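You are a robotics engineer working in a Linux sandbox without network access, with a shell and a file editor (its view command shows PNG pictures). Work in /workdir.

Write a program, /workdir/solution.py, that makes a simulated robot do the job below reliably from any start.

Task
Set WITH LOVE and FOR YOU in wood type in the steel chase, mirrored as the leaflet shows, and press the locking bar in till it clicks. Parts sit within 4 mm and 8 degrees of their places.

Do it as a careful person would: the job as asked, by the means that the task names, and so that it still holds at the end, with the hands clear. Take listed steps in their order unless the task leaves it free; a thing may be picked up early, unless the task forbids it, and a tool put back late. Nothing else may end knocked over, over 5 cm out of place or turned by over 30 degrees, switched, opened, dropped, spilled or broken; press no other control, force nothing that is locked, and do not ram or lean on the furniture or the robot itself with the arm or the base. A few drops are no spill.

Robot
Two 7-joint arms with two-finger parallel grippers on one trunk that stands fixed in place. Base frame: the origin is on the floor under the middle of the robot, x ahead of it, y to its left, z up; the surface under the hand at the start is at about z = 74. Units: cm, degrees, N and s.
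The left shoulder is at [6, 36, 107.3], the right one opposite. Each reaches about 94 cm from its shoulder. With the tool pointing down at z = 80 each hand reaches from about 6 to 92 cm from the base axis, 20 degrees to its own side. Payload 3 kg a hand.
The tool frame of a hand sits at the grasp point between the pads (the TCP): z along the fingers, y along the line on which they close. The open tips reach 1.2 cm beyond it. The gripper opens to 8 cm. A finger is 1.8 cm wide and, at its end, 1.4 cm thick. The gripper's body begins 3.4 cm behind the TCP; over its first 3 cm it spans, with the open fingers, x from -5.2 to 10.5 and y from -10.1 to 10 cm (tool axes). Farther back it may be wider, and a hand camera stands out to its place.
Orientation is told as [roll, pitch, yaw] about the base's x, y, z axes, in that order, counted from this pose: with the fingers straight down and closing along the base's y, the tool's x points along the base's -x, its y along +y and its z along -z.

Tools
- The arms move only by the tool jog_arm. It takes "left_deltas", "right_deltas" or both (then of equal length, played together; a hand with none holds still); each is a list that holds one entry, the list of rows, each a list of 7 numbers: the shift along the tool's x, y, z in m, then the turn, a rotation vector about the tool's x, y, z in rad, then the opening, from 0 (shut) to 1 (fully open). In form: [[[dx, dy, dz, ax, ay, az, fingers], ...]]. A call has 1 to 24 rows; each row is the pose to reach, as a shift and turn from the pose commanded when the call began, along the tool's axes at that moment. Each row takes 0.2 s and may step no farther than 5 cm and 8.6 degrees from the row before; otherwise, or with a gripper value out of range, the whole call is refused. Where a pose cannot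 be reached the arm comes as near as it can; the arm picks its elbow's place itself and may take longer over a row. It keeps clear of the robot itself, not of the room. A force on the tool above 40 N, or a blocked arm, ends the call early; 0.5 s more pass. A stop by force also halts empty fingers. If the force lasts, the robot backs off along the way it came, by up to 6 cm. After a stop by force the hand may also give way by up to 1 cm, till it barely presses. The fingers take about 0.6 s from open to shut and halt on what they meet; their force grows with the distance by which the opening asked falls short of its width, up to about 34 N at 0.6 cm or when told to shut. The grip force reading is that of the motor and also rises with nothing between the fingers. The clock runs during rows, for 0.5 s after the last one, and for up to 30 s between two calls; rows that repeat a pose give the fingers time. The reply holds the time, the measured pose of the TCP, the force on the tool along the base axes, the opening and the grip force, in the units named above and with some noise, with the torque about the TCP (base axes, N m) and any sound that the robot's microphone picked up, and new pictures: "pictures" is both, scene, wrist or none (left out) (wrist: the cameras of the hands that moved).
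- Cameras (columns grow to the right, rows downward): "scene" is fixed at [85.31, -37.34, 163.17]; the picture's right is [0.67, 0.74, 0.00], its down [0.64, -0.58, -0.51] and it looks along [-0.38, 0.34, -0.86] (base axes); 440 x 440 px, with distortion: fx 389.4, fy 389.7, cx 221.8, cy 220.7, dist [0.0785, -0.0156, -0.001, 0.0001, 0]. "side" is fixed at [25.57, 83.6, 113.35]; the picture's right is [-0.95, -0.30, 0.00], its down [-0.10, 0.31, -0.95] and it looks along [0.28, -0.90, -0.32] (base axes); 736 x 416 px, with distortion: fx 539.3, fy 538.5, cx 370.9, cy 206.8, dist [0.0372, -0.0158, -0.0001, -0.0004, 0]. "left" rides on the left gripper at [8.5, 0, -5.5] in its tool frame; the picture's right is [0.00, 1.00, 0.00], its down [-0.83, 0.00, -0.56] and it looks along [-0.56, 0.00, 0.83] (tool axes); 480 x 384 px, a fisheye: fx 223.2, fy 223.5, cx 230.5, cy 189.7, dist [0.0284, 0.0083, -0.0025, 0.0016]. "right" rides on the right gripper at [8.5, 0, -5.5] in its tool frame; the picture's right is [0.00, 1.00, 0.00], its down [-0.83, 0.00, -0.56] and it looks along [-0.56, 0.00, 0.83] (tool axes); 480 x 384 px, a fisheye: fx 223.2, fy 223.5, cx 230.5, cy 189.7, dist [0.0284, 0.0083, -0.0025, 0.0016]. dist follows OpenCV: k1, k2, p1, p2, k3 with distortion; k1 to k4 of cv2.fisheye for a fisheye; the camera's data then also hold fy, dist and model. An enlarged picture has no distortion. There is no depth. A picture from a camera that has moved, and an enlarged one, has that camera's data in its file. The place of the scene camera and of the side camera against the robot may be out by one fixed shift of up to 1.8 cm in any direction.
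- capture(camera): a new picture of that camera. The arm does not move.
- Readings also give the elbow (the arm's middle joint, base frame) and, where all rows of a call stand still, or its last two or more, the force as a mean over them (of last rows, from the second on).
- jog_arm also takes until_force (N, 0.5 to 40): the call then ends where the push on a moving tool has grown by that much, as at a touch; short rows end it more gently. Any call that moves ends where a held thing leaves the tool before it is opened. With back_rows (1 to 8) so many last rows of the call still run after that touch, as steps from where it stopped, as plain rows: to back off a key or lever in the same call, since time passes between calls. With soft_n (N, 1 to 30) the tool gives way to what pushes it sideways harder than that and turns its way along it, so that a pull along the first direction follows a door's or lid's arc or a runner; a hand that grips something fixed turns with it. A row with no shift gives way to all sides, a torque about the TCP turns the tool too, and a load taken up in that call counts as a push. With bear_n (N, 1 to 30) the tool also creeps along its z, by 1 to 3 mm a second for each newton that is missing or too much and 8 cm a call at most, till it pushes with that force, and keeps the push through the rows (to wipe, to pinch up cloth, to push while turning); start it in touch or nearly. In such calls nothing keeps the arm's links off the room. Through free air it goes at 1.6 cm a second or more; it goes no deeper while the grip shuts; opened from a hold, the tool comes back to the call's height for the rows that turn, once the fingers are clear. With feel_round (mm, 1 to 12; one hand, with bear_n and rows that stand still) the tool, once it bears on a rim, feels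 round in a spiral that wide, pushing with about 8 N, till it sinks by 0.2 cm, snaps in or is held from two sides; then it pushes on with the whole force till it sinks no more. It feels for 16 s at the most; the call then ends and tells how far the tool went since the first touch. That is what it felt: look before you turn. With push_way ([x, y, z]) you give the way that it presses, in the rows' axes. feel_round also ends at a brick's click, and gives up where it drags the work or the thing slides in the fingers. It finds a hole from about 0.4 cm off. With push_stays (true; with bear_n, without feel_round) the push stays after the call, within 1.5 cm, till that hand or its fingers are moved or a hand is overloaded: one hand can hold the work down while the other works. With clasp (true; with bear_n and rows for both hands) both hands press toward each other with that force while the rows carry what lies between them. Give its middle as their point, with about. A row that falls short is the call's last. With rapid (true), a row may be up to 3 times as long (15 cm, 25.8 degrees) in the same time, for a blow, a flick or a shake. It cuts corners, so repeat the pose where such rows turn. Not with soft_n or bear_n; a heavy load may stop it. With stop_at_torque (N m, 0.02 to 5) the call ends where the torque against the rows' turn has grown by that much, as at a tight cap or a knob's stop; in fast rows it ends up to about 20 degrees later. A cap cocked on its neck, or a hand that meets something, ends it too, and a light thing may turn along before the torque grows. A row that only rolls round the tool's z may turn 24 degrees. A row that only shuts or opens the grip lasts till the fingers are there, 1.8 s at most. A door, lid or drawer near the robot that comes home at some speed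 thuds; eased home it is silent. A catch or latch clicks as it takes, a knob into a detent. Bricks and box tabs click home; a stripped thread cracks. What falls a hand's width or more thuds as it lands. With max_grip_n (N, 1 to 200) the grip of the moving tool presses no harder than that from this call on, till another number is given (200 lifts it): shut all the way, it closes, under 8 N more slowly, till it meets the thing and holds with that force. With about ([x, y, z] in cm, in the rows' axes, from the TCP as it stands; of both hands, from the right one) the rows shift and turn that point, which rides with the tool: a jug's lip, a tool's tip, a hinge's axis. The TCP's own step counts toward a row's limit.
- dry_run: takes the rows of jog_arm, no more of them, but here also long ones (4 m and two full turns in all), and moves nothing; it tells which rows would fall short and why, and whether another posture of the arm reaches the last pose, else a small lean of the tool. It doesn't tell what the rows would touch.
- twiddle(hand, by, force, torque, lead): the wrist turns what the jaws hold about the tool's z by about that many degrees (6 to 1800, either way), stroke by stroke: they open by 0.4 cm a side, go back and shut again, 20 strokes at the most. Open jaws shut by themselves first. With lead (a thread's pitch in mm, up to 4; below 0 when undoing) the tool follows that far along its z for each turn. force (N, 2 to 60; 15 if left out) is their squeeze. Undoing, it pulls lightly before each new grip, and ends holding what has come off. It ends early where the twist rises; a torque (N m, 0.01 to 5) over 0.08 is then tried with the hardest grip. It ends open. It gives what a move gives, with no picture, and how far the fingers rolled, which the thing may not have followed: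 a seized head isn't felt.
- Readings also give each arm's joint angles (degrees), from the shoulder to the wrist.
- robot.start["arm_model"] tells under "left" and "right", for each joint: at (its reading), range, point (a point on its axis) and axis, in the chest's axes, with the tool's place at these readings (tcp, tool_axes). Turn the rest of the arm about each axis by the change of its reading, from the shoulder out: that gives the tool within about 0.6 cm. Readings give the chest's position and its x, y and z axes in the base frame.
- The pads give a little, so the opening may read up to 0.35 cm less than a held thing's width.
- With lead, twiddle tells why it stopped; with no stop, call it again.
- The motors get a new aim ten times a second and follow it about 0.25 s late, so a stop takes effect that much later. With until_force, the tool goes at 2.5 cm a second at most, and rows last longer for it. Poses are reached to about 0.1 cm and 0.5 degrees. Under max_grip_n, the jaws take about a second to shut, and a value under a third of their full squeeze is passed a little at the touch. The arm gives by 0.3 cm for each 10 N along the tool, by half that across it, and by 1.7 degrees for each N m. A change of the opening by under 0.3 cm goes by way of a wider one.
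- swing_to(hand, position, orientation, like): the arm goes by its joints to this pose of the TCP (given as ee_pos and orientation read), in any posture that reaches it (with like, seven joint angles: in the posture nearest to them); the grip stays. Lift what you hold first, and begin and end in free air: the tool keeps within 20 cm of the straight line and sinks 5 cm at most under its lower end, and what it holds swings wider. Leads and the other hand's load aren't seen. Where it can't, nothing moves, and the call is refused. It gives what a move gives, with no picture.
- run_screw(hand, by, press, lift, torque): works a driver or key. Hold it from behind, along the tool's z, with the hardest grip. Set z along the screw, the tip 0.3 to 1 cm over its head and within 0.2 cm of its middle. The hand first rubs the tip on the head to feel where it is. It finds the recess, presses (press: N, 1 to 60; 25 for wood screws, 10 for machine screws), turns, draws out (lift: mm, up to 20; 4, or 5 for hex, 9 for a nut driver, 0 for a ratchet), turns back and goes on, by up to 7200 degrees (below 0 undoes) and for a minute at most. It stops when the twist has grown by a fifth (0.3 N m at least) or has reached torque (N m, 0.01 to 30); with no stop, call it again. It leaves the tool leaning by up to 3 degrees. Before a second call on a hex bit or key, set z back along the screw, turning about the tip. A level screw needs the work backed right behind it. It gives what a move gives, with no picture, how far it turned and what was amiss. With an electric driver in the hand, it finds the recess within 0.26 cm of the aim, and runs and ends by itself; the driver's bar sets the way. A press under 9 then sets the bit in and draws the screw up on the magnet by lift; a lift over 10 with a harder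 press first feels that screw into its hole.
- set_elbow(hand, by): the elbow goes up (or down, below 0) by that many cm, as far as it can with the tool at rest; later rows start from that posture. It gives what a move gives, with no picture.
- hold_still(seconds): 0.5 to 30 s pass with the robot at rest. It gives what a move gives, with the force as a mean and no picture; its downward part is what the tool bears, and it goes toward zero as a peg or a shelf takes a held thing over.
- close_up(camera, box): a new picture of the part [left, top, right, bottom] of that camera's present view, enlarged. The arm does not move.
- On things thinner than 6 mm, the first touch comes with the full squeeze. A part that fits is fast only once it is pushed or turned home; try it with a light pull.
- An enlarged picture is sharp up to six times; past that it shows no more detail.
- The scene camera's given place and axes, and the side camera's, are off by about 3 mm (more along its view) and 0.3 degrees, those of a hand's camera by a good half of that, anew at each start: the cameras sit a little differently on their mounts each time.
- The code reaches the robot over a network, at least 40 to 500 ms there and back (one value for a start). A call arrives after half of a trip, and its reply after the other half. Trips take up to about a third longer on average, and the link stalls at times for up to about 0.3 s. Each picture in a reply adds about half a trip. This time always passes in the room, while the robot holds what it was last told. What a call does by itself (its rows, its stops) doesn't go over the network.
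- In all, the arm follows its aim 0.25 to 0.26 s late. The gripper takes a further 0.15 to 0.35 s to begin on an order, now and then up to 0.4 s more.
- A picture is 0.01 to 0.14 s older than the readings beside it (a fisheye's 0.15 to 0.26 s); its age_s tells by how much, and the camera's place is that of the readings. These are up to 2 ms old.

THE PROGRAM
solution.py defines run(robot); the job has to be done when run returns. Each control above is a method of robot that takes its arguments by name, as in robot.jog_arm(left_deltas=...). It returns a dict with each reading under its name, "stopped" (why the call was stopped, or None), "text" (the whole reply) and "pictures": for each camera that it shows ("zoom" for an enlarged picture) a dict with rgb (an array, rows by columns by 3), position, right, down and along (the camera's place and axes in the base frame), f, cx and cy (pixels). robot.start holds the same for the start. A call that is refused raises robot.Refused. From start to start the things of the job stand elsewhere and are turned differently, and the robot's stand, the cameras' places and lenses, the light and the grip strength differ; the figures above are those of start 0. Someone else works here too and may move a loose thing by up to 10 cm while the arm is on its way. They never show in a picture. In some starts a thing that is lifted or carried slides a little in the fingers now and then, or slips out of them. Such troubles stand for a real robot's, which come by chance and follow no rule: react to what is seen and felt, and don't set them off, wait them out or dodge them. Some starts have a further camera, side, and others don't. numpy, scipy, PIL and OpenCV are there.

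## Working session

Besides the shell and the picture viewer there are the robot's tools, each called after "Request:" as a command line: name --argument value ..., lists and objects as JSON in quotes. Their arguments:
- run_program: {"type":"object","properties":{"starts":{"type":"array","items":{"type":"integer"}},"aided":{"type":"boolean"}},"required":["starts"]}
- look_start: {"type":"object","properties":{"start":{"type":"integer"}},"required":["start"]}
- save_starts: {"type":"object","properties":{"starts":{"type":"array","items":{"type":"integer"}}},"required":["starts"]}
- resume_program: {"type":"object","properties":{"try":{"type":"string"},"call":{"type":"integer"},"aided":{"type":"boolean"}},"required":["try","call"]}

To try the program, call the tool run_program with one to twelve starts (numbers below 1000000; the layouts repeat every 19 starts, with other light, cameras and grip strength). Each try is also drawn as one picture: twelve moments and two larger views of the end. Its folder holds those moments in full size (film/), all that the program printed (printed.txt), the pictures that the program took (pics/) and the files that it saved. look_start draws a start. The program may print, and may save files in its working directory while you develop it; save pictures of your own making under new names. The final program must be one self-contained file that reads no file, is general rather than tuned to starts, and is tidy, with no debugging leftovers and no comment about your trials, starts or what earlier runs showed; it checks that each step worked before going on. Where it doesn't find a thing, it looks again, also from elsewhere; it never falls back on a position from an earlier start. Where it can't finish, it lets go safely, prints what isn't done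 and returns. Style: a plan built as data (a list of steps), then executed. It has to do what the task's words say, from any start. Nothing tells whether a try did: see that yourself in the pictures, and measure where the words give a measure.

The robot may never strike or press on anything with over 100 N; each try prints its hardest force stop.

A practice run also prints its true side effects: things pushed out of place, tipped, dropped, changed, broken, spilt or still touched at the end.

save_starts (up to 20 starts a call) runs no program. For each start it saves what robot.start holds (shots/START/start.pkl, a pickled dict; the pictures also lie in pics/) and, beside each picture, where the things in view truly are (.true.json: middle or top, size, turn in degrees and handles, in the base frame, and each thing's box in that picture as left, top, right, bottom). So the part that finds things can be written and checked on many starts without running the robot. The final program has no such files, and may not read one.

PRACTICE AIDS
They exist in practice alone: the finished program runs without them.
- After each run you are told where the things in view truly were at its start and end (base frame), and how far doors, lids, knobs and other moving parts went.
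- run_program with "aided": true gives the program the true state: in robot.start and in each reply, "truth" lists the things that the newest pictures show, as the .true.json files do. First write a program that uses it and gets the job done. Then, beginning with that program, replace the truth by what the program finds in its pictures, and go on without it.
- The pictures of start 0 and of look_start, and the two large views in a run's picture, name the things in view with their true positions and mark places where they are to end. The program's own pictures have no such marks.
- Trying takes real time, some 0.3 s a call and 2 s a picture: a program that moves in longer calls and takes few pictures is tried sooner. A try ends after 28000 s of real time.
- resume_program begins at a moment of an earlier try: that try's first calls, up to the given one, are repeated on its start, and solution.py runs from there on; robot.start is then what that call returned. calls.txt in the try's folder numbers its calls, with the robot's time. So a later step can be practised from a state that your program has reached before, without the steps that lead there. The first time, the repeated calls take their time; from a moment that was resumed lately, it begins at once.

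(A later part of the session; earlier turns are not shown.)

```bash
cd /workdir && cat src/k_work.py
```

```text
# ---------------------------------------------------------------- getting about and looking

class Looker:
    """Moves the hands safely and keeps the knowledge of the bench up to date."""

    def __init__(self, robot):
        self.left, self.right = self.hands = Hand(robot, 'left'), Hand(robot, 'right')
        self.bench = None

    def hands_for(self, point):
        """Both hands, the one that has the point at the easier distance first."""
        return sorted(self.hands, key=lambda hand: abs(np.linalg.norm(point - hand.shoulder) - 55))

    def room(self, hand, pose):
        points = hand_points(round(max(hand.width, hand.opening), 1))
        if hand.load:
            points = np.vstack([points, hand.load.pose.out(box_corners(hand.load.half))])
        return self.bench.room(pose.out(points))

    def routes(self, hand, goal):
        """Ways to a pose: straight, higher up and further in, and by the chase's corners."""
        start = hand.aim
        yield [goal]
        for back, height in itertools.product((0, 5, 10, 20), (8, 14)):
            level = self.bench.chase.p[2] + height
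            rise, fall = (end.raised(max(0, level - end.p[2])) for end in (start, goal))
            inward = self.bench.chase.R @ (-back, 0, 0)
            yield [rise.shifted(inward), fall.shifted(inward), goal]
            yield [rise, rise.shifted(inward), fall.shifted(inward), fall, goal]
        straight, corners = [start, *hand.path(start, [goal])], []
        for point in self.bench.chase.out(box_corners(np.r_[CHASE_INSIDE + 4, 0])[::2]):
            point[2] = max(start.p[2], goal.p[2])
            nearest = min(straight, key=lambda pose: np.linalg.norm(pose.p - point))
            corners.append(Pose(point, nearest.R))
        corners = list(filter(hand.may_reach, corners))
        detours = [[*way, goal] for count in (1, 2)
                   for way in itertools.permutations(corners, count)]
        yield from sorted(detours, key=lambda way: len(hand.path(start, way, 2.0)))

    def passes_over_type(self, hand, route):
        """Whether the load would be carried over the blocks in the chase."""
        blocks = [thing.pose.p for thing in self.bench.in_chase() if thing.sort in SORTS]
        if not (hand.load and blocks):
            return False
        track = np.array([pose.out(hand.load.pose.p) for pose in hand.path(hand.aim, route, 2.0)])
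        gaps = np.linalg.norm((track[:, None] - blocks)[..., :2], axis=-1).min(axis=1)
        return gaps.min() < min(gaps[0], gaps[-1], 3.5) - 0.8

    def travel(self, hand, goal):
        """Takes a hand to a pose, clear of everything."""
        wanted = min(1.5, self.room(hand, hand.aim), self.room(hand, goal)) - 0.1
        free, spare = itertools.tee(
            route for route in self.routes(hand, goal)
            if all(self.room(hand, pose) > wanted for pose in hand.path(hand.aim, route, 2.5)))
        good = (route for route in free if not self.passes_over_type(hand, route)
                and (len(route) == 1 or hand.can_follow(route)))
        route = next(itertools.chain(good, spare), None)
        if not route:
            raise Trouble(f'the {hand.name} hand has no free way')
        hand.move(*route)

    def park(self, hand):
        """Takes a hand out of the way, and its arm back to the usual posture."""
        try:
            if np.linalg.norm(hand.aim.p - hand.park.p) > 2:
                self.travel(hand, hand.park)
            if hand.is_contorted(32):
                hand.swing_to_park()
        except OutOfReach:
            for shift in ((-3, 0, 6), (0, 0, 6), (-3, 0, 0)) * 3:
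                if self.bench.room(hand.aim.out(hand_points(FULL_OPENING)), most=12) < 12:
                    with contextlib.suppress(OutOfReach):
                        hand.move(hand.aim.shifted(shift))
            hand.swing_to_park()

    def make_ready(self, hand):
        """Gives a hand the bench to itself."""
        for each in self.hands:
            if each is not hand or each.is_contorted() and not each.load:
                self.park(each)

    def reaches(self, hand, goals):
        """Whether a hand can go through these poses, if need be by way of its park."""
        self.make_ready(hand)
        verdict = hand.try_out(goals)
        if 'another posture' in verdict and not hand.is_fresh:
            self.park(hand)
            hand.swing_to_park()
            verdict = hand.try_out(goals)
        return 'fall short' not in verdict

    def stand_at(self, hand, poses):
        """Takes a hand to the first of these poses that is free. Tells whether one was."""
        free = (pose for pose in poses if hand.may_reach(pose) and self.room(hand, pose) > 1.5)
        for pose in itertools.islice(free, 6):
            if self.reaches(hand, [pose]):
                self.travel(hand, pose)
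                return True
        return False

    def stand_by_chase(self, hand, offset, yaw, lean=0):
        """Stands at an offset from the chase, mirrored for the right hand, or further back."""
        x, y, z = offset
        return self.stand_at(hand, (self.bench.chase @ Pose(
            np.array([x - back, y * hand.side, z]), tool_axes(-hand.side * yaw, lean))
            for back in (0, 3, 6, 10)))

    def find_fixtures(self):
        """Finds the chase and the leaflet from well in front of them."""
        hand, views, chase = self.right, [], None
        self.left.move(self.left.park)
        for y, height in ((20, -6), (48, -6), (34, 2), (6, -2)):
            hand.move(Pose(hand.shoulder + (32, y, height), tool_axes(0, -33)))
            views.append(hand.capture())
            chase = chase or spot_chase(views[-1], TABLE_HEIGHT + TABLE_BELOW)
            if chase and len(views) > 1:
                hand.eye.tint = mat_colour(views[0], chase)
                leaflet = find_leaflet(views, chase)
                if leaflet:
                    self.bench = Bench(chase, leaflet)
                    return
        raise Trouble('the chase and the leaflet were not found')

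    def chase_views(self, hand):
        """Views of the chase from all round."""
        bench, views = self.bench, []
        corners = box_corners(np.r_[CHASE_INSIDE + CHASE_WALL + 1, 0])
        hand.opening = FULL_OPENING
        for station in CHASE_STATIONS:
            if self.stand_by_chase(hand, *station):
                if not views:
                    view = hand.capture()
                    if not bench.mat or not shows_chase(view, bench.chase, bench.things):
                        bench.move_chase(spot_chase(view, bench.chase.p[2]) or bench.chase)
                    if not bench.mat:
                        hand.eye.tint = mat_colour(view, bench.chase)
                views.append(hand.zoom(bench.chase.out(corners)))
        if not views:
            raise Trouble('the chase is out of sight')
        return views

    def measure_chase(self):
        """Measures the empty chase with both hands, and with it how their cameras really sit."""
        bench = self.bench
        views = self.chase_views(self.right) + self.chase_views(self.left)
        bench.chase = align_chase(views, bench.chase, [])
        rim = self.touch_bed(self.left) + CHASE_DEPTH
        seen, error = fit_chase(views, bench.chase.raised(rim - bench.chase.p[2]), [], True)
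        if error >= CHASE_ERROR:
            raise Trouble('the chase could not be measured')
        bench.chase = seen

    def check_chase(self):
        """Finds out whether the chase has moved, and where to. Gives the views of it."""
        bench, was = self.bench, self.bench.chase
        views = self.chase_views(self.right) + self.chase_views(self.left)
        aligned = align_chase(views, bench.chase, bench.things)
        for start in [was, aligned] if bench.in_chase() else [aligned]:
            bench.move_chase(start)
            seen, error = fit_chase(views, start, bench.things)
            has_moved = np.linalg.norm(seen.p - was.p) > 0.1 or angle_between(seen.R, was.R) > 0.3
            if error < CHASE_ERROR and not has_moved:
                break
        bench.move_chase(seen if error < CHASE_ERROR and has_moved else was)
        return views

    def touch_bed(self, hand):
        """The height of the chase's bed, as felt by the shut fingers."""
        over = self.bench.chase @ Pose(UP * (TIP + 3), tool_axes(-90 * hand.side))
        hand.opening = 0
        self.travel(hand, over)
        if not hand.feel(over.raised(-6), step=0.12):
            raise Trouble('the bed of the chase was not felt')
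        hand.jog([hand.aim] * 4, bear_n=2)
        height = hand.pose.p[2] - TIP
        hand.move(over)
        return height

    def zoom_on_strangers(self, hand, view):
        """Enlarged pictures of the unknown wood on the hand's side of the table."""
        def span(points):
            return np.ptp(view.project(points), axis=0).max()

        groups = []
        for part in self.bench.strange_wood(view):
            if self.bench.chase.into(part)[:, 1].mean() * hand.side < -3:
                continue
            around = part.mean(axis=0) + box_corners(np.r_[np.ptp(part, axis=0)[:2] / 2 + 0.7, 1.3])
            group = min(groups, key=lambda group: span(np.vstack([*group, around])), default=None)
            if group and span(np.vstack([*group, around])) < 110:
                group.append(around)
            else:
                groups.append([around])
        return [hand.zoom(np.vstack(group)) for group in groups]

    def survey(self, outward=0):
        """Looks over the whole table, and closely at whatever is new on it.

        The hands stand so many cm further out than usual, and are turned accordingly."""
        bench, wide, sharp = self.bench, [], []
        for hand in sorted(self.hands, key=lambda hand: -np.linalg.norm(hand.aim.p - hand.park.p)):
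            hand.opening = FULL_OPENING
            for offset, yaw in SURVEY_STATIONS:
                if self.stand_by_chase(hand, np.add(offset, (0, outward, 0)), yaw - 2 * outward):
                    wide.append(hand.capture())
                    bench.forget_missing(wide[-1])
                    sharp += self.zoom_on_strangers(hand, wide[-1])
        if not bench.mat:
            bench.mat, bench.table = find_mat_and_table(wide, bench.chase)
        bench.lumps, known = [], list(bench.things)
        bench.add_bars(wide)
        bench.add_blocks(wide, sharp, bench.grid())
        doubtful = [thing for thing in bench.things if thing not in known and thing.sort not in BARS
                    and (thing.rivals or thing.pose.R[2, 2] < 0.99 or thing in bench.in_chase())]
        for thing in sorted(doubtful + bench.lumps, key=lambda thing: thing.pose.p[1]):
            if thing in bench.things + bench.lumps:
                self.study(thing)

    def study(self, thing):
        """Looks at a block from four sides and makes it out anew. Gives what it found there."""
        bench, point = self.bench, thing.pose.p
        hand, views = self.hands_for(point)[0], []
        hand.opening = FULL_OPENING
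        for side in sorted((-128, -43, 43, 128), reverse=hand.twist(hand.aim) > 0):
            poses = (Pose(point, tool_axes(hand.easy_yaw(point) + side + aside)) @ Pose(offset)
                     for offset, aside in itertools.product(STUDY_OFFSETS, (0, 20, -20)))
            if self.stand_at(hand, poses):
                views.append(hand.zoom(point + box_corners(np.array([3.8, 3.8, 1.5]))))
        if len(views) < 2:
            return []
        bench.things = bench.others(thing)
        known = len(bench.things)
        bench.lumps = [lump for lump in bench.lumps if np.linalg.norm(lump.pose.p - point) > 2]
        bench.add_blocks(views, views, bench.grid(point, (2.5, 2.5)))
        for block in bench.things[known:]:
            block.is_studied = True
        return bench.things[known:]

    def close_views(self, hand, thing):
        """Enlarged pictures of a thing from where the hand is."""
        if thing.sort not in BARS:
            return [hand.zoom(thing.pose.out(box_corners(thing.half + 1.2)))]
        parts = thing.pose.out(np.outer((-1, 0, 1), (thing.half[0] - 2, 0, 0)))
        return [hand.zoom(part + box_corners(np.array([2.8, 2.8, 1.0])))
                for part in parts[hand.expected_view(hand.pose).shows(parts)]]

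    def confirm(self, hand, thing):
        """Measures a thing again from close by. Tells whether it is what it was taken for."""
        views = self.close_views(hand, thing)
        if not self.bench.measure(thing, views):
            self.bench.things.remove(thing)
            raise Trouble(f'the {thing.sort} is not where it was')
        if thing.sort in BARS or thing.is_studied or self.bench.is_seated(thing):
            return True
        return not thing.is_misread(self.bench.isolate(views, thing))

    def inspect_form(self):
        """Measures every block in the chase again, and forgets those that aren't to be seen."""
        bench = self.bench
        due = [thing for thing in bench.in_chase() if thing.sort in SORTS] or bench.in_chase()
        hand = self.hands_for(bench.chase.p)[0]
        hand.opening = FULL_OPENING
        for (x, aside, yaw), y in itertools.product(PROOF_STATIONS, (-6, 0, 6)):
            close = [thing for thing in due if abs(bench.chase.into(thing.pose.p)[1] - y) < 3.5]
            if close and self.stand_by_chase(hand, (x, y * hand.side + aside, 9), yaw):
                due = [thing for thing in due if thing not in close
                       or not bench.measure(thing, self.close_views(hand, thing))]
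        bench.things = [thing for thing in bench.things if thing not in due]

    def look_in_hand(self, hand):
        """Measures how the load sits between the pads."""
        held = hand.held()
        views = self.bench.isolate(self.close_views(hand, held), held)
        play, reaches = 0.25, (0.4, 0.2, 0.1, 0.1)
        leeway = (0.3, 0.02, 0.05), (0.1, 1, 0.3 if held.sort == SPACING_BAR else 0.1)
        if held.sort == LOCKING_BAR:  # its round knob may turn, and slide a good way, in the hold
            play, reaches, leeway = 0.7, (0.8, 0.6, *reaches), ((0.3, 0.05, 0.3), (0.2, 1, 5))
        found = views and held.fitted(views, reaches, near(held.pose, *leeway, hand.pose.R))
        if (not found or found.misfit(views) > held.most_misfit
                or np.linalg.norm(found.pose.p - held.pose.p) > play):
            raise Trouble(f'the {held.sort} has slid in the fingers')
        hand.load.pose = hand.pose.inverse() @ found.pose
```

```bash
cd /workdir && cat src/l_set.py
```

```text
# ---------------------------------------------------------------- the job

@dataclass
class Step:
    """A part and its place in the chase's frame."""
    sort: str
    x: float
    y: float = 0.0
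    ends_line: bool = False

    @property
    def aside(self):
        """How far beside its place the part is brought in, so as not to pass over the type."""
        return {SPACING_BAR: 0.0, LOCKING_BAR: 2.0}.get(self.sort, 2.8 * np.sign(self.x))

    def places(self, chase, thing):
        """The poses in which a thing is home."""
        home = np.array([self.x, self.y, thing.half[2] - CHASE_DEPTH])
        return [chase @ Pose(home, turn('z', -90) @ alike) for alike in look_alikes(thing)]

    def is_met_by(self, chase, thing):
        """The far line may stand out a little: the locking bar pushes it home."""
        play, askew = (FAR_PLAY, 13) if self.x == FAR_LINE else ((0, 0), 7)
        for place in self.places(chase, thing) if thing.sort == self.sort else ():
            off = (thing.pose.p - place.p) @ chase.R
            off[0] -= np.clip(off[0], *play)
            if np.linalg.norm(off) < 0.38 and angle_between(thing.pose.R, place.R) < askew:
                return True
        return False

    def holds(self):
        """Where the tool may be when the part is home: offset, height over the bed, and yaw."""
        if self.sort == SPACING_BAR:
            return [(np.array([0, -along * np.sign(yaw), 0]), 1.5, yaw)
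                    for along in (1, 2.5, -1, 4, -3) for yaw in (90, -90)]
        if self.sort == LOCKING_BAR:
            return [(np.array([0.25, 0, 0]), 2.75, yaw) for yaw in (0, 180)]
        off_neighbour = max(0, FINGER_WIDTH / 2 + 0.25 - body_half(self.sort)[0])
        return [(np.array([0, off_neighbour, 0]), 2.6, yaw) for yaw in (90, -90)]


def line(sorts, x):
    """The steps for a line. Seen from the robot it runs from right to left, as type does."""
    widths = np.array([2 * body_half(sort)[0] for sort in sorts])
    gap = (2 * CHASE_INSIDE[1] - widths.sum()) / (len(sorts) + 1)
    middles = np.cumsum(widths + gap) - widths / 2 - CHASE_INSIDE[1]
    return [Step(sort, x, y, y == middles[-1]) for sort, y in zip(sorts, middles)]


PLAN = [
    Step(SPACING_BAR, NOTCH_X),
    *line([*'WITH', SPACE, *'LOVE'], FAR_LINE),
    *line([HEART, *'FOR', SPACE, *'YOU', HEART], NEAR_LINE),
    Step(LOCKING_BAR, LOCKING_X),
]
WANTED = {step.sort for step in PLAN} - BARS.keys()


class Typesetter(Looker):
    def __init__(self, robot):
        super().__init__(robot)
        # Pictures that make no sense may also end in one of the last two.
        self.troubles = Trouble, robot.Refused, ValueError, cv2.error
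        self.begun = []     # the steps that have been tried
        self.setbacks = []  # the step at which each came
        self.is_locked = False

    def is_home(self, thing, steps):
        if thing.sort == LOCKING_BAR:
            return self.is_locked and PLAN[-1] in steps
        return any(step.is_met_by(self.bench.chase, thing) for step in steps)

    def open_steps(self):
        things = self.bench.things if self.bench else []
        return [step for step in PLAN if not any(self.is_home(thing, [step]) for thing in things)]

    def loose(self):
        return [thing for thing in self.bench.things if not self.is_home(thing, PLAN)]

    def strays(self):
        """What lies in or on the chase without being at home there, the uppermost first."""
        return sorted((thing for thing in self.loose() if thing in self.bench.in_chase()),
                      key=lambda thing: -thing.pose.p[2])

    def choose(self, sort):
        """The loose thing that is most likely of this sort and the least trouble."""
        def doubt(thing):
            rivals = [rival.sort for rival in thing.rivals]
            if thing.sort == sort:
                return bool(rivals) + 0.5 * (thing.pose.R[2, 2] < 0.99)
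            return 2 if sort in rivals else np.inf

        def look_from_elsewhere():
            self.survey(outward=7 * (-1) ** len(self.setbacks))

        def study_the_like():
            for thing in self.loose():
                if sort in SORTS and thing.sort in SORTS and not thing.is_studied:
                    is_as_wide = abs(thing.half[0] - body_half(sort)[0]) < 0.16
                    if is_as_wide and thing in self.bench.things:
                        self.study(thing)

        for search in (lambda: None, look_from_elsewhere, study_the_like):
            search()
            best = min(self.loose(), key=doubt, default=None)
            if best and doubt(best) < np.inf:
                return best
        lying = [thing for thing in self.loose() if not thing.upright and sort in SORTS]
        if not lying:
            raise Trouble(f'no {sort} was found')
        return min(lying, key=lambda thing: abs(thing.half[0] - body_half(sort)[0]))

    def first_in_reach(self, carries):
        return next((carry for carry in itertools.islice(carries, 12)
                     if self.reaches(carry.hand, carry.stops())), None)

    def pick(self, carry):
        hand, thing = carry.hand, carry.thing
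        hand.opening = carry.opening
        self.travel(hand, away(carry.take, HOVER))
        if not self.confirm(hand, thing):
            self.study(thing)
            return False
        if not fit_fingers(self.bench, carry, slack=0.07):
            return False
        hand.opening, take = carry.opening, carry.take
        if not hand.can_follow(carry.stops()):
            hand.awkward.append(take)
            return False
        hand.settle(away(take, 2.2))
        is_stopped = all(hand.feel(take) for _ in range(2))
        if is_stopped and np.linalg.norm(hand.pose.p - take.p) > 0.25:
            hand.awkward.append(take)
            raise Trouble(f'the fingers met something on the way to the {thing.sort}')
        hand.settle(take)
        hand.set_opening(0)
        hand.jog_still(2)
        if not width_along(thing, carry.load.R[1]) - 0.45 < hand.width < carry.opening - 0.2:
            hand.set_opening(carry.opening)
            raise Trouble(f'the fingers did not get hold of the {thing.sort}')
        self.bench.things.remove(thing)
        missed = hand.pose.into(take.p) * (1, 0, 1)
        hand.load, hand.origin = replace(thing, pose=carry.load.shifted(missed)), thing.pose
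        hand.move(away(take, 1.5), away(take, HOVER), step=1.5)
        return True

    def let_go(self, hand, opening):
        """Opens the fingers and lifts them clear. Gives the thing as it was left."""
        thing, hand.load = hand.held(), None
        self.bench.things.append(thing)
        hand.set_opening(hand.width - 0.4)  # eases the grip first
        hand.set_opening(opening)
        hand.move(away(hand.aim, 2), step=0.6)
        hand.move(away(hand.aim, HOVER - 2))
        return thing

    def put_down(self, hand, target):
        """Puts the load down on the mat and looks how it has come to lie."""
        self.travel(hand, (target @ hand.load.pose.inverse()).raised(HOVER - 1))
        hand.move((target @ hand.load.pose.inverse()).raised(2.5))
        hand.feel(hand.aim.raised(-3.2), force=2.5)
        thing = self.let_go(hand, hand.width + 1.2)
        if thing.sort in BARS:
            self.bench.things.remove(thing)  # the next survey finds it
        else:
            for block in self.study(thing):
                block.stagings = thing.stagings + 1

    def way_to_stage(self, thing):
        """A carry that brings a thing into the open, and face up if that can be done as well."""
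        hands = self.hands_for(thing.pose.p)
        sure_of_face = all(rival.pose.R[:, 2] @ thing.pose.R[:, 2] > 0.8 for rival in thing.rivals)
        for flip in (True, False):
            if not flip or not thing.upright and (sure_of_face or thing.stagings):
                carry = self.first_in_reach(staging_carries(self.bench, hands, thing, flip))
                if carry:
                    return carry
        return None

    def draw_out(self, bar):
        """Bears on the spacing bar with shut fingers and draws it to where it can be taken."""
        hand = self.hands_for(bar.pose.p)[0]
        way = next(ways_to_draw(self.bench, self.hands, bar, PLAN[0]), None)
        overs = [Pose(bar.pose.p + UP * HOVER, tool_axes(heading(bar.pose.R[:, 0]) + side))
                 for side in (90, -90)]
        hand.opening = 0
        if way is None or not self.stand_at(hand, sorted(overs, key=lambda p: abs(hand.twist(p)))):
            return False
        self.confirm(hand, bar)
        top = Pose(bar.pose.p + UP * (bar.half[2] + TIP), hand.aim.R)
        hand.settle(top.raised(1.5))
        if not hand.feel(top.raised(-0.5)):
            raise Trouble(f'the {bar.sort} was not felt')
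        start = hand.aim
        hand.jog([start] * 4 + hand.path(start, [start.shifted(way)], step=0.25), bear_n=6)
        hand.move(hand.aim.raised(HOVER - 2), step=0.6)
        bar.pose = bar.pose.shifted(way)
        self.confirm(hand, bar)
        return True

    def stage(self, thing):
        """Brings a thing into the open or, if that can't be done, one of its neighbours."""
        def distance(other):
            return box_distance(other.pose.p, thing.pose, thing.half)

        if thing.sort == SPACING_BAR and self.draw_out(thing):
            return
        may_help = thing.sort in SORTS or not thing.upright or thing in self.strays()
        for other in sorted(self.loose(), key=distance):
            in_the_way = other.sort in WANTED and distance(other) < 6 and not other.stagings
            if in_the_way or other is thing and may_help:
                carry = self.way_to_stage(other)
                if carry:
                    if self.pick(carry):
                        self.put_down(carry.hand, carry.target)
                    return
        raise Trouble(f'there is no way to take hold of the {thing.sort}')

    def fetch(self, step):
        """Gets the part of a step into a hand, held so that it can go in."""
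        for _ in range(8):
            chosen = [] if self.strays() else [self.choose(step.sort)]
            thing, *more = self.strays() or chosen
            carry = not more and thing.sort == step.sort and self.first_in_reach(
                setting_carries(self.bench, self.hands_for(thing.pose.p), thing, step))
            if not carry:
                self.stage(thing)
            elif self.pick(carry):
                return carry
        raise Trouble(f'the {step.sort} could not be taken up the right way')

    def over(self, carry, x, y, z, yaw=0.0):
        """The tool's pose that has the load at an offset from its place, in the chase's axes."""
        place = carry.target.shifted(self.bench.chase.R @ (x, y, z))
        return Pose(place.p, turn('z', yaw) @ place.R) @ carry.hand.load.pose.inverse()

    def height(self, carry):
        """How high the load is over its place."""
        return carry.hand.held().pose.p[2] - carry.target.p[2]

    def bring_over(self, step, carry):
        """Brings the load near its place, and from there checks it and the chase."""
        hand = carry.hand
        self.travel(hand, self.over(carry, step.aside, 0, HOVER - 1.5))
        self.look_in_hand(hand)
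        if step not in self.setbacks and step.sort != LOCKING_BAR:  # else it has just been seen
            if not shows_chase(hand.capture(), self.bench.chase, [*self.bench.things, hand.held()]):
                raise Trouble('the chase is not where it was')

    def wiggle(self, carry, y, offsets, depth):
        """Bears lightly on the load and works it about till it is down to a depth."""
        hand = carry.hand
        for first in range(0, len(offsets), 4):
            level = self.height(carry)
            if depth < level < 2 * CHASE_DEPTH:
                hand.jog([self.over(carry, dx, y + dy, level, yaw)
                          for dx, dy, yaw in offsets[first:first + 4] for _ in range(2)], bear_n=4)
        if 0.15 < self.height(carry) < 2 * CHASE_DEPTH:
            hand.jog([self.over(carry, 0, y, self.height(carry))] * 6, bear_n=7)
        if self.height(carry) > BELOW_RIM:
            raise Trouble(f'the {hand.load.sort} does not go down into the chase')

    def leave_in_place(self, step, hand, opening):
        """Lets go of the load and checks that it sits in its place."""
        thing = self.let_go(hand, opening)
        is_seen = self.bench.measure(thing, self.close_views(hand, thing))
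        if not is_seen and thing.sort in BARS:
            self.bench.things.remove(thing)
        if not is_seen or not step.is_met_by(self.bench.chase, thing):
            raise Trouble(f'the {thing.sort} does not sit in its place')

    def lay_spacing_bar(self, step, carry):
        hand = carry.hand
        self.bring_over(step, carry)
        hand.settle(self.over(carry, 0, 0, 1.7), 0.04)
        hand.feel(self.over(carry, 0, 0, -0.3), step=0.1)
        self.wiggle(carry, 0, spiral(0.25, 0.25, 0.8, 96), depth=0.25)
        self.leave_in_place(step, hand, 3.0)

    def set_block(self, step, carry):
        """Comes down a little aside of the neighbour, and then closes up to it."""
        hand, ledge = carry.hand, CHASE_DEPTH + 0.2
        self.bring_over(step, carry)
        ahead = carry.target.p + self.bench.chase.R @ (0, hand.load.half[0] + 0.6, 1)
        gap = 0.5 * (self.bench.room(ahead[None]) > 0.3)
        aside, entry = -0.15 * (step.x < 0), -0.12 if step.ends_line else gap
        hand.settle(self.over(carry, aside, gap, 3.1))
        if not hand.feel(self.over(carry, aside, gap, ledge)):
            hand.feel(self.over(carry, 0, entry, ledge), force=8, step=0.15)
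            hand.feel(self.over(carry, 0, entry, -0.3), step=0.15)
        self.wiggle(carry, entry, spiral(0.25, 0.25, 0, 40), depth=BELOW_RIM)
        hand.feel(self.over(carry, 0, 0, self.height(carry) + 0.04), force=8, step=0.1)
        self.leave_in_place(step, hand, BLOCK_DEPTH + 0.4)

    def lock(self, step, carry):
        """Comes down behind the far line, pushes that home with the bar, and presses the bar in."""
        hand, ledge = carry.hand, CHASE_DEPTH + 0.25
        self.bring_over(step, carry)
        hand.settle(self.over(carry, step.aside, 0, 2.9))
        if hand.feel(self.over(carry, step.aside, 0, ledge)):
            raise Trouble(f'the {step.sort} met something on its way down')
        hand.feel(self.over(carry, -0.08, 0, ledge), force=4, step=0.12)
        for block in self.bench.in_chase():
            stands_out = self.bench.chase.into(block.pose.p)[0] - FAR_LINE - FAR_PLAY[0]
            block.pose = block.pose.shifted(-self.bench.chase.R[:, 0] * max(stands_out, 0))
        hand.settle(self.over(carry, 0, 0, ledge), 0.04)
        hand.heard = None
        hand.feel(self.over(carry, 0, 0, -0.3), step=0.1)
        self.wiggle(carry, 0, spiral(0.15, 0.25, 0.6, 48), depth=0.6)
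        for force in (15, 22, 30, 30):
            if hand.heard in (None, 'pop'):
                hand.jog([hand.aim] * 8, bear_n=force)
        if hand.heard in (None, 'pop'):
            raise Trouble(f'the {step.sort} did not click')
        self.is_locked = True
        hand.jog([hand.aim] * 4, bear_n=3)
        self.let_go(hand, 3.5)

    def carry_out(self, step):
        self.begun.append(step)
        if step.sort == LOCKING_BAR:
            self.inspect_form()
            if self.open_steps() != [step]:
                raise Trouble('a block has come out of its place')
        actions = {SPACING_BAR: self.lay_spacing_bar, LOCKING_BAR: self.lock}
        actions.get(step.sort, self.set_block)(step, self.fetch(step))
        for hand in self.hands:
            hand.awkward.clear()

    def put_aside(self, hand):
        """Puts the load on a free spot of the mat, or else back where it lay."""
        thing = hand.held()
        carry = Carry(hand, thing, hand.load.pose.inverse(), hand.load.pose, None, hand.width)
        flat = least_turn(nearest_axis(thing.pose.R, UP), UP) @ thing.pose.R
        for axes, spot in itertools.product((flat, hand.origin.R), free_spots(self.bench, thing)):
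            if fit_landing(self.bench, carry, axes, [spot]) and hand.can_follow(carry.stops()[-2:]):
                return self.put_down(hand, carry.target)
        return self.put_down(hand, hand.origin)

    def clear_hands(self):
        """Lifts the hands off whatever they were at, and puts down what they hold."""
        for hand in self.hands:
            if self.room(hand, hand.aim) < 1.5:
                hand.move(away(hand.aim, 4), step=0.6)
            if hand.load:
                self.put_aside(hand)

    def look_into_place(self, step):
        """Finds out whether the block of a step has fallen into its place."""
        bench, block = self.bench, Block(step.sort, None)
        hand, block.pose = self.hands_for(bench.chase.p)[0], step.places(bench.chase, block)[0]
        is_vacant = bench.room(block.pose.p[None]) > 0.3
        if is_vacant and self.stand_by_chase(hand, (3, step.y * hand.side, 9), 0):
            is_seen = bench.measure(block, self.close_views(hand, block))
            if is_seen and step.is_met_by(bench.chase, block):
                bench.things.append(block)

    def take_stock(self):
        """Finds out, with empty hands, where everything is."""
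        if not self.bench:
            self.find_fixtures()
        self.clear_hands()
        if self.bench.mat:
            views = self.check_chase()
            self.inspect_form()
            self.bench.add_rider(views)
        else:
            self.measure_chase()
        for step in self.open_steps():
            if step in self.begun and step.sort in SORTS:
                self.look_into_place(step)
        self.survey()

    def work(self):
        """Carries out the first open step till none is left, taking stock after each setback."""
        stock_is_due = True
        while not self.is_locked:
            try:
                if stock_is_due:
                    self.take_stock()
                    stock_is_due = False
                self.carry_out(self.open_steps()[0])
            except self.troubles as trouble:
                print(f'Trouble: {trouble}.')
                stock_is_due = True
                self.setbacks += self.open_steps()[:1]
                if any(self.setbacks.count(step) > MOST_SETBACKS for step in self.setbacks):
                    return
        self.inspect_form()

    def leave_off(self):
        """Ends with the hands empty and clear."""
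        for hand in self.hands:
            with contextlib.suppress(*self.troubles):
                self.clear_hands()
            if hand.load:
                with contextlib.suppress(*self.troubles):
                    hand.feel(hand.aim.raised(TABLE_HEIGHT - hand.aim.p[2]))
                    self.let_go(hand, hand.width + 1.2)
            with contextlib.suppress(*self.troubles):
                self.park(hand)


def spiral(x, y, yaw, count):
    """Offsets that swing wider and wider in x, y and yaw, each at its own pace."""
    paces, swings = np.array([1.3, 0.47, 0.8]), np.array([x, y, yaw])
    return [(0.25 + 0.75 * k / count) * swings * np.sin(paces * k) for k in range(1, count + 1)]


def run(robot):
    setter = Typesetter(robot)
    for part in (setter.work, setter.leave_off):
        try:
            part()
        except setter.troubles as trouble:
            print(f'Stopped: {trouble}.')
        if not setter.bench:
            break
    left = [step.sort for step in setter.open_steps()]
    print(f'Not in place: {", ".join(left)}.' if left else 'Both lines are set and locked.')
```

```bash
cd /workdir && cat src/a_base.py src/b_const.py src/i_bench.py
```

```text
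"""Sets WITH LOVE and FOR YOU in wood type, mirrored, and locks the two lines in the chase.

PLAN lists the parts with their places. The hands' cameras find the chase and read every block by
its outline and its face. Each part is taken up, turned face up if need be, felt into its place and
looked at there. After a setback the robot takes stock and goes on with the first open step.
"""
import contextlib
import functools
import itertools
import re
from dataclasses import dataclass, field, replace

import cv2
import numpy as np
from scipy.optimize import linprog, minimize
from scipy.spatial.transform import Rotation

UP = np.array([0.0, 0.0, 1.0])
DOWNWARD = np.diag([-1.0, 1.0, -1.0])  # the tool's axes at orientation [0, 0, 0]


class Trouble(Exception):
    """A step did not work out; the text says how."""


def turn(axis, degrees):
    return Rotation.from_euler(axis, degrees, degrees=True).as_matrix()


def from_rotvec(vector):
    return Rotation.from_rotvec(vector).as_matrix()


def to_rotvec(matrix):
    return Rotation.from_matrix(matrix).as_rotvec()


def angle_between(a, b):
    """The turn in degrees that takes one set of axes to the other."""
    return np.degrees(np.arccos(np.clip((np.sum(a * b) - 1) / 2, -1, 1)))


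def least_turn(a, b):
    """The smallest rotation that takes one direction to another."""
    return Rotation.align_vectors([b], [a])[0].as_matrix()


def nearest_axis(axes, direction):
    both = np.hstack([axes, -axes])
    return both[:, np.argmax(direction @ both)]


def wrap(degrees):
    return (degrees + 180) % 360 - 180


def heading(vector):
    return np.degrees(np.arctan2(vector[1], vector[0]))


def unit(vector):
    return vector / np.linalg.norm(vector, axis=-1, keepdims=True)


def tool_axes(yaw, lean=0.0):
    """Fingers down at this yaw; a lean above zero raises the hand's camera."""
    return turn('z', yaw) @ DOWNWARD @ turn('y', lean)


@dataclass
class Pose:
    p: np.ndarray
    R: np.ndarray = field(default_factory=lambda: np.eye(3))

    def __matmul__(self, other):
        return Pose(self.p + self.R @ other.p, self.R @ other.R)

    def inverse(self):
        return Pose(-self.R.T @ self.p, self.R.T)

    def out(self, points):
        """Points of this frame, told in the outer frame."""
        return np.asarray(points, float) @ self.R.T + self.p

    def into(self, points):
        """Points of the outer frame, told in this frame."""
        return (np.asarray(points, float) - self.p) @ self.R

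    def shifted(self, by):
        return Pose(self.p + by, self.R)

    def raised(self, by):
        return self.shifted(UP * by)

    def backed(self, by):
        """A tool pose drawn back along its fingers."""
        return self.shifted(-self.R[:, 2] * by)


def box_corners(half):
    return np.array(list(itertools.product((-1, 1), repeat=3))) * half


# ---------------------------------------------------------------- the hand and the parts, in cm

TIP = 1.22           # the fingertips reach this far beyond the TCP
FINGER_WIDTH = 1.8
FINGER_THICKNESS = 1.4
FULL_OPENING = 8.0
WRIST = 21.0         # behind the TCP
REACH = (26, 82)     # from the shoulder to the wrist
GIVE = np.array([0.015, 0.015, 0.03])  # of the arm, for each newton along the tool's axes

# The chase's frame: origin in the middle, level with the top of its walls; x across the lines.
CHASE_INSIDE = np.array([4.42, 9.29])  # half sides
CHASE_WALL = 1.23
CHASE_DEPTH = 0.9
NOTCH_X, NOTCH_HALF, NOTCH_DEPTH = -0.94, 0.84, 0.72
MAT_BELOW, TABLE_BELOW = 1.2, 2.1      # under the top of the chase's walls
LEAFLET_HALF = np.array([16.0, 22.5, 8.0])  # up the sheet, across it, and into its stand

SPACING_BAR, LOCKING_BAR = 'spacing bar', 'locking bar'
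BARS = {SPACING_BAR: ('brown', (19.9, 1.6, 1.2)), LOCKING_BAR: ('green', (18.4, 1.8, 1.2))}
KNOB_WIDTH, KNOB_HEIGHT = 1.6, 2.0
KNOB_MIDDLE = 2.0  # of its head, over the middle of the bar

TABLE_HEIGHT = 74.0  # roughly
FAR_LINE, NEAR_LINE, LOCKING_X = 1.34, -3.08, 3.4
FAR_PLAY = (-0.2, 1.7)  # the far line is set with room for the fingers, and pushed home at the end
BELOW_RIM = 0.75     # a part that is less high over the bed has entered its slot
CHASE_ERROR = 0.04   # the most by which its edges may typically miss the model's
MOST_SETBACKS = 6    # at one step
HOVER = 6.0          # the hand looks at a thing from this far over its hold

# Where the left hand stands to look, from the chase: offset, yaw and lean. The right is mirrored.
CHASE_STATIONS = [((-13, 12, 22), 0, 0), ((-3, 0, 13), 10, 10), ((0, 2, 14), 90, 0),
                  ((-1, 0, 16), 90, 30), ((0, 0, 12), 170, 0)]
SURVEY_STATIONS = [((-16, 20, 22), 0), ((-5, 32, 22), 90), ((4, 22, 22), 170)]
PROOF_STATIONS = [(3, 0, 0), (-1, -5, 90)]  # x, y from the blocks that are looked at, and yaw
# Where the TCP may stand, in the tool's axes, from a block that is studied.
STUDY_OFFSETS = np.array([(3, 0, -7), (0, 0, -8), (3, 0, -12), (-2, 0, -12), (0, 0, -18)], float)


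# ---------------------------------------------------------------- what is known of the bench

@dataclass
class Bench:
    chase: Pose
    leaflet: Slab
    mat: Slab = None
    table: Slab = None
    things: list = field(default_factory=list)  # the blocks and bars that have been made out
    lumps: list = field(default_factory=list)   # wood that hasn't

    def fixtures(self):
        table = Slab(self.chase @ Pose(-UP * (TABLE_BELOW + 5)), np.array([90, 90, 5.0]))
        return [table, *chase_walls(self.chase), *filter(None, [self.mat])]

    def others(self, thing):
        return [other for other in self.things if other is not thing]

    def in_chase(self):
        """The things that lie in or on the chase."""
        return [thing for thing in self.things if np.all(
            np.abs(self.chase.into(thing.pose.p))[:2] < CHASE_INSIDE + CHASE_WALL + 0.4)]

    def move_chase(self, chase):
        """Takes note that the chase has moved, with what is in it."""
        for thing in self.in_chase():
            thing.pose = chase @ self.chase.inverse() @ thing.pose
        self.chase = chase

    def floor(self, points):
        """The height of the chase's bed, the mat or the table, whichever is under each point."""
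        in_chase = np.all(np.abs(self.chase.into(points))[..., :2] < CHASE_INSIDE, axis=-1)
        on_mat = np.all(np.abs(self.mat.pose.into(points))[..., :2] < self.mat.half[:2], axis=-1)
        below = np.select([in_chase, on_mat], [CHASE_DEPTH, MAT_BELOW], TABLE_BELOW)
        return self.chase.p[2] - below

    def room(self, points, but=None, most=2.0):
        """How near points come to anything but one thing, counted up to most."""
        least = min(most, box_distance(points, self.leaflet.pose, self.leaflet.half).min())
        low = points[points[:, 2] < self.chase.p[2] + 3 + most]
        if len(low):
            middle, radius = (low.min(0) + low.max(0)) / 2, np.linalg.norm(np.ptp(low, axis=0)) / 2
            for thing in self.fixtures() + self.others(but) + self.lumps:
                for pose, half in thing.boxes():
                    if np.linalg.norm(pose.p - middle) < radius + np.linalg.norm(half) + least:
                        least = min(least, box_distance(low, pose, half).min())
        return least

    def grid(self, centre=None, half=(25, 58)):
        """Points a little over the floor, round a centre or all over the work area."""
        centre = self.chase.out((-2, 0, 0)) if centre is None else centre
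        grid = level_grid(centre[:2], half, 0, 0.25)
        grid[..., 2] = (self.floor(grid) if self.mat else self.chase.p[2] - MAT_BELOW) + 0.6
        return grid

    def is_seated(self, thing):
        """Whether a thing is a block that stands on the bed of the chase."""
        at = self.chase.into(thing.pose.p)
        return (thing.sort in SORTS and np.all(np.abs(at[:2]) < CHASE_INSIDE)
                and thing.pose.R[2, 2] > 0.98 and at[2] - thing.half[2] < -0.1)

    def prior(self, thing):
        """Where a thing lies flat its height is that of the floor; else it is about as it was."""
        pose, slopes = thing.pose, np.abs(thing.pose.R[2])
        height = thing.half[slopes.argmax()]
        floor = self.floor(pose.out(box_corners(0.7 * thing.half))).max()
        if self.is_seated(thing):
            flat = Pose(np.r_[pose.p[:2], self.chase.p[2] - CHASE_DEPTH + height],
                        least_turn(pose.R[:, 2], UP) @ pose.R)
            return near(flat, (0.3, 0.15, 0.005), (0.1, 0.1, 2), self.chase.R)
        if slopes @ thing.half < height + 0.2 and abs(pose.p[2] - height - floor) < 0.25:
            return resting(floor, 0.005)
        if thing.sort in BARS:
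            return near(pose, (0.5, 0.5, 0.1), (2, 1, 4), turn('z', heading(pose.R[:, 0])))
        return near(pose, (0.3, 0.3, 0.08), (1, 2, 4))

    def isolate(self, views, thing):
        """What close views show of a block, without what hides it or adjoins it.

        Of a block in the chase only the top counts, since its sides are in deep shade."""
        if thing.sort in BARS:
            return views
        part, others = Cutout(views[0], thing.pose.p, 3.0), self.others(thing)
        if self.is_seated(thing):
            top = Slab(thing.pose.raised(thing.half[2]), thing.half * (1, 1.15, 0))
            part.usable &= part.cover([top], 0) > 0
            return [part]
        toward = unit((part.pose.p - thing.pose.p) * (1, 1, 0))
        probes = thing.pose.p + np.outer((0.2, -0.2), toward)
        nearer = [other for other in others + chase_walls(self.chase)[:4]
                  if np.subtract(*box_distance(probes, *other.boxes()[0])) < 0.1]
        own = cv2.erode(part.cover([thing], 0), np.ones((7, 7)))
        part.usable &= (part.cover(nearer) == 0) & (part.cover(others) <= own)
        return [part]

    def measure(self, thing, views):
        """Brings a thing's pose up to date from close views. Tells whether they show it."""
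        was, tries = thing.pose, [(thing.most_misfit, thing.pose)]
        shifts, reaches = (0,), (0.7, 0.5, 0.3, 0.15, 0.1)
        if self.is_seated(thing):
            shifts, reaches = (0, 0.5, -0.5, 1, -1, 1.5), (0.4, 0.3, 0.15, 0.1)
        for shift in shifts if views else ():
            thing.pose = was.shifted(self.chase.R[:, 0] * shift)
            thing.pose = thing.fitted(self.isolate(views, thing), reaches, self.prior(thing)).pose
            tries.append((thing.misfit(self.isolate(views, thing)) + 0.02 * abs(shift), thing.pose))
        misfit, thing.pose = min(tries, key=lambda pair: pair[0])
        return misfit < thing.most_misfit

    def shown(self, view, points):
        """Whether these points are over the table and a view shows them, clear of the leaflet."""
        sheet, half = self.leaflet.pose, self.leaflet.half
        lens, ends = sheet.into(view.pose.p), sheet.into(points)
        share = (lens[2] - half[2]) / np.maximum(lens[2] - ends[..., 2:], 1e-6)
        crossing = np.abs(lens + share * (ends - lens))[..., :2]
        hidden = (share[..., 0] < 1) & np.all(crossing < half[:2] + 1, axis=-1)
        if self.table:  # with a margin at its sides, where other furniture may adjoin
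            inward = points + self.chase.R[:, 0] * 3.5
            hidden |= box_distance(inward, self.table.pose, self.table.half) > -3
        return view.shows(points) & ~hidden

    def forget_missing(self, view):
        """Forgets the things that a picture shows to be gone from where they were."""
        for thing in set(self.things) - set(self.in_chase()):
            corners = thing.pose.out(box_corners(thing.half))
            if self.shown(view, corners).all() and view.sharpness(thing.pose.p) > 6.5:
                own = (view.cover([thing], 0) > 0) & (view.cover(self.others(thing), 0) == 0)
                if own.sum() > 60 and view.map(thing.material)[own].mean() < 0.2:
                    self.things.remove(thing)

    def strange_wood(self, view):
        """Patches of wood in a picture that belong to nothing known, as points in the room."""
        grid = self.grid()
        wood = view.map('wood') * (1 - view.cover(self.things))
        mask = morph((view.sample(wood, grid) > 0.5) & self.shown(view, grid), cv2.MORPH_CLOSE, 5)
        return [part for part in patches(morph(mask, cv2.MORPH_OPEN, 3), grid) if len(part) > 20]

    def lowest_pose(self, bar, roll):
        """How a bar comes to rest where it is: flat, or draped over the edge of the mat."""
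        flat = Pose(bar.pose.p * (1, 1, 0), turn('z', heading(bar.pose.R[:, 0])))
        under = level_grid((0, 0), bar.half[:2] - 0.4, 1, 0.1).reshape(-1, 3)
        *slopes, height = linprog(UP, -under, -self.floor(flat.out(under)), bounds=(None, None)).x
        normal = flat.R @ unit(UP - (*slopes, 0))
        return Pose(flat.p + UP * (height + np.abs(turn('x', roll)[2]) @ bar.half),
                    least_turn(UP, normal) @ flat.R @ turn('x', roll))

    def laid(self, bar, roll, views):
        """A bar fitted to these views with this roll: on the floor, or propped on something."""
        for reaches in ((1.0, 0.7), (0.5, 0.3), (0.3, 0.2)):
            pose = self.lowest_pose(bar, roll)
            axes = pose.R @ turn('x', -roll)
            bar = Bar(bar.sort, pose).fitted(views, reaches,
                                             near(pose, (2, 2, 0.01), (0.2, 0.1, 10), axes))
        propped = bar.fitted(views, (1.0, 0.7, 0.5, 0.3, 0.2),
                             near(bar.pose, (2, 2, 1), (10 if roll % 90 else 0.2, 5, 10), axes))
        is_higher = propped.pose.p[2] > bar.pose.p[2] + 0.3
        return propped if is_higher and propped.misfit(views) < bar.misfit(views) else bar

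    def add_bars(self, views):
        for sort in BARS.keys() - {thing.sort for thing in self.things}:
            grid = self.grid()
            bar = spot_bar(sort, views, grid) or spot_bar(sort, views, grid + UP * BODY_HEIGHT)
            if not bar:
                continue
            bar = self.laid(bar, 0, views)
            roll = bar.roll_shown(views) if sort == LOCKING_BAR else 0
            self.things.append(self.laid(bar, roll, views) if roll else bar)

    def add_blocks(self, wide, sharp, grid):
        """Adds the new blocks that stand on a grid. What can't be made out is kept as a lump."""
        shown = np.array([self.shown(view, grid) for view in wide])
        untried, failed = np.ones(grid.shape[:2]), []
        while True:
            votes = block_votes(wide, grid, shown, self.things) * untried
            if votes.max() < 0.2:
                break
            seed = grid[np.unravel_index(votes.argmax(), votes.shape)] - UP * 0.6
            untried *= np.linalg.norm((grid - seed)[..., :2], axis=-1) > 1.3
            if not self.add_block(sharp, seed):
                failed.append(seed)
        for seed in failed:
            if any(box_distance(seed + UP, *wall.boxes()[0]) < 0.6
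                   for wall in chase_walls(self.chase)):
                seed[2] = self.chase.p[2]  # it may lie on top of the wall
            if self.room(seed[None] + UP) > 0.5 and not self.add_block(sharp, seed):
                self.lumps.append(Slab(Pose(seed + UP * 1.4), np.array([1.5, 1.5, 1.4])))

    def add_rider(self, views):
        """Adds a block that lies on top of the type: only there do the views agree so high up."""
        top = self.chase.p[2] - CHASE_DEPTH + BODY_HEIGHT + RELIEF
        grid = level_grid(self.chase.p[:2], CHASE_INSIDE, top + 2, 0.1)
        shares = [seen_share(views, grid, lambda view: view.sample(view.map(material), grid))
                  for material in ('wood', 'face')]
        votes = cv2.GaussianBlur(np.max(shares, axis=0) ** 4, (0, 0), 6)
        seeds = grid[votes > max(0.25, 0.8 * votes.max())] - 2 * UP
        for seed in seeds[::len(seeds) // 5 + 1]:
            if self.add_block(views, seed):
                self.things[-1].is_studied = True
                return

    def add_block(self, views, seed):
        parts = cutouts(views, seed + UP, self.things)
        block = identify(parts, seed)
        if not block or np.any(np.abs(block.pose.p - seed - UP * 1.3) > (2.5, 2.5, 1.6)):
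            return False
        if any(box_distance(block.pose.p, *thing.boxes()[0]) < 0.2 for thing in self.things):
            return False
        self.things.append(block.fitted(parts, (0.15, 0.1), self.prior(block)))
        return True
```

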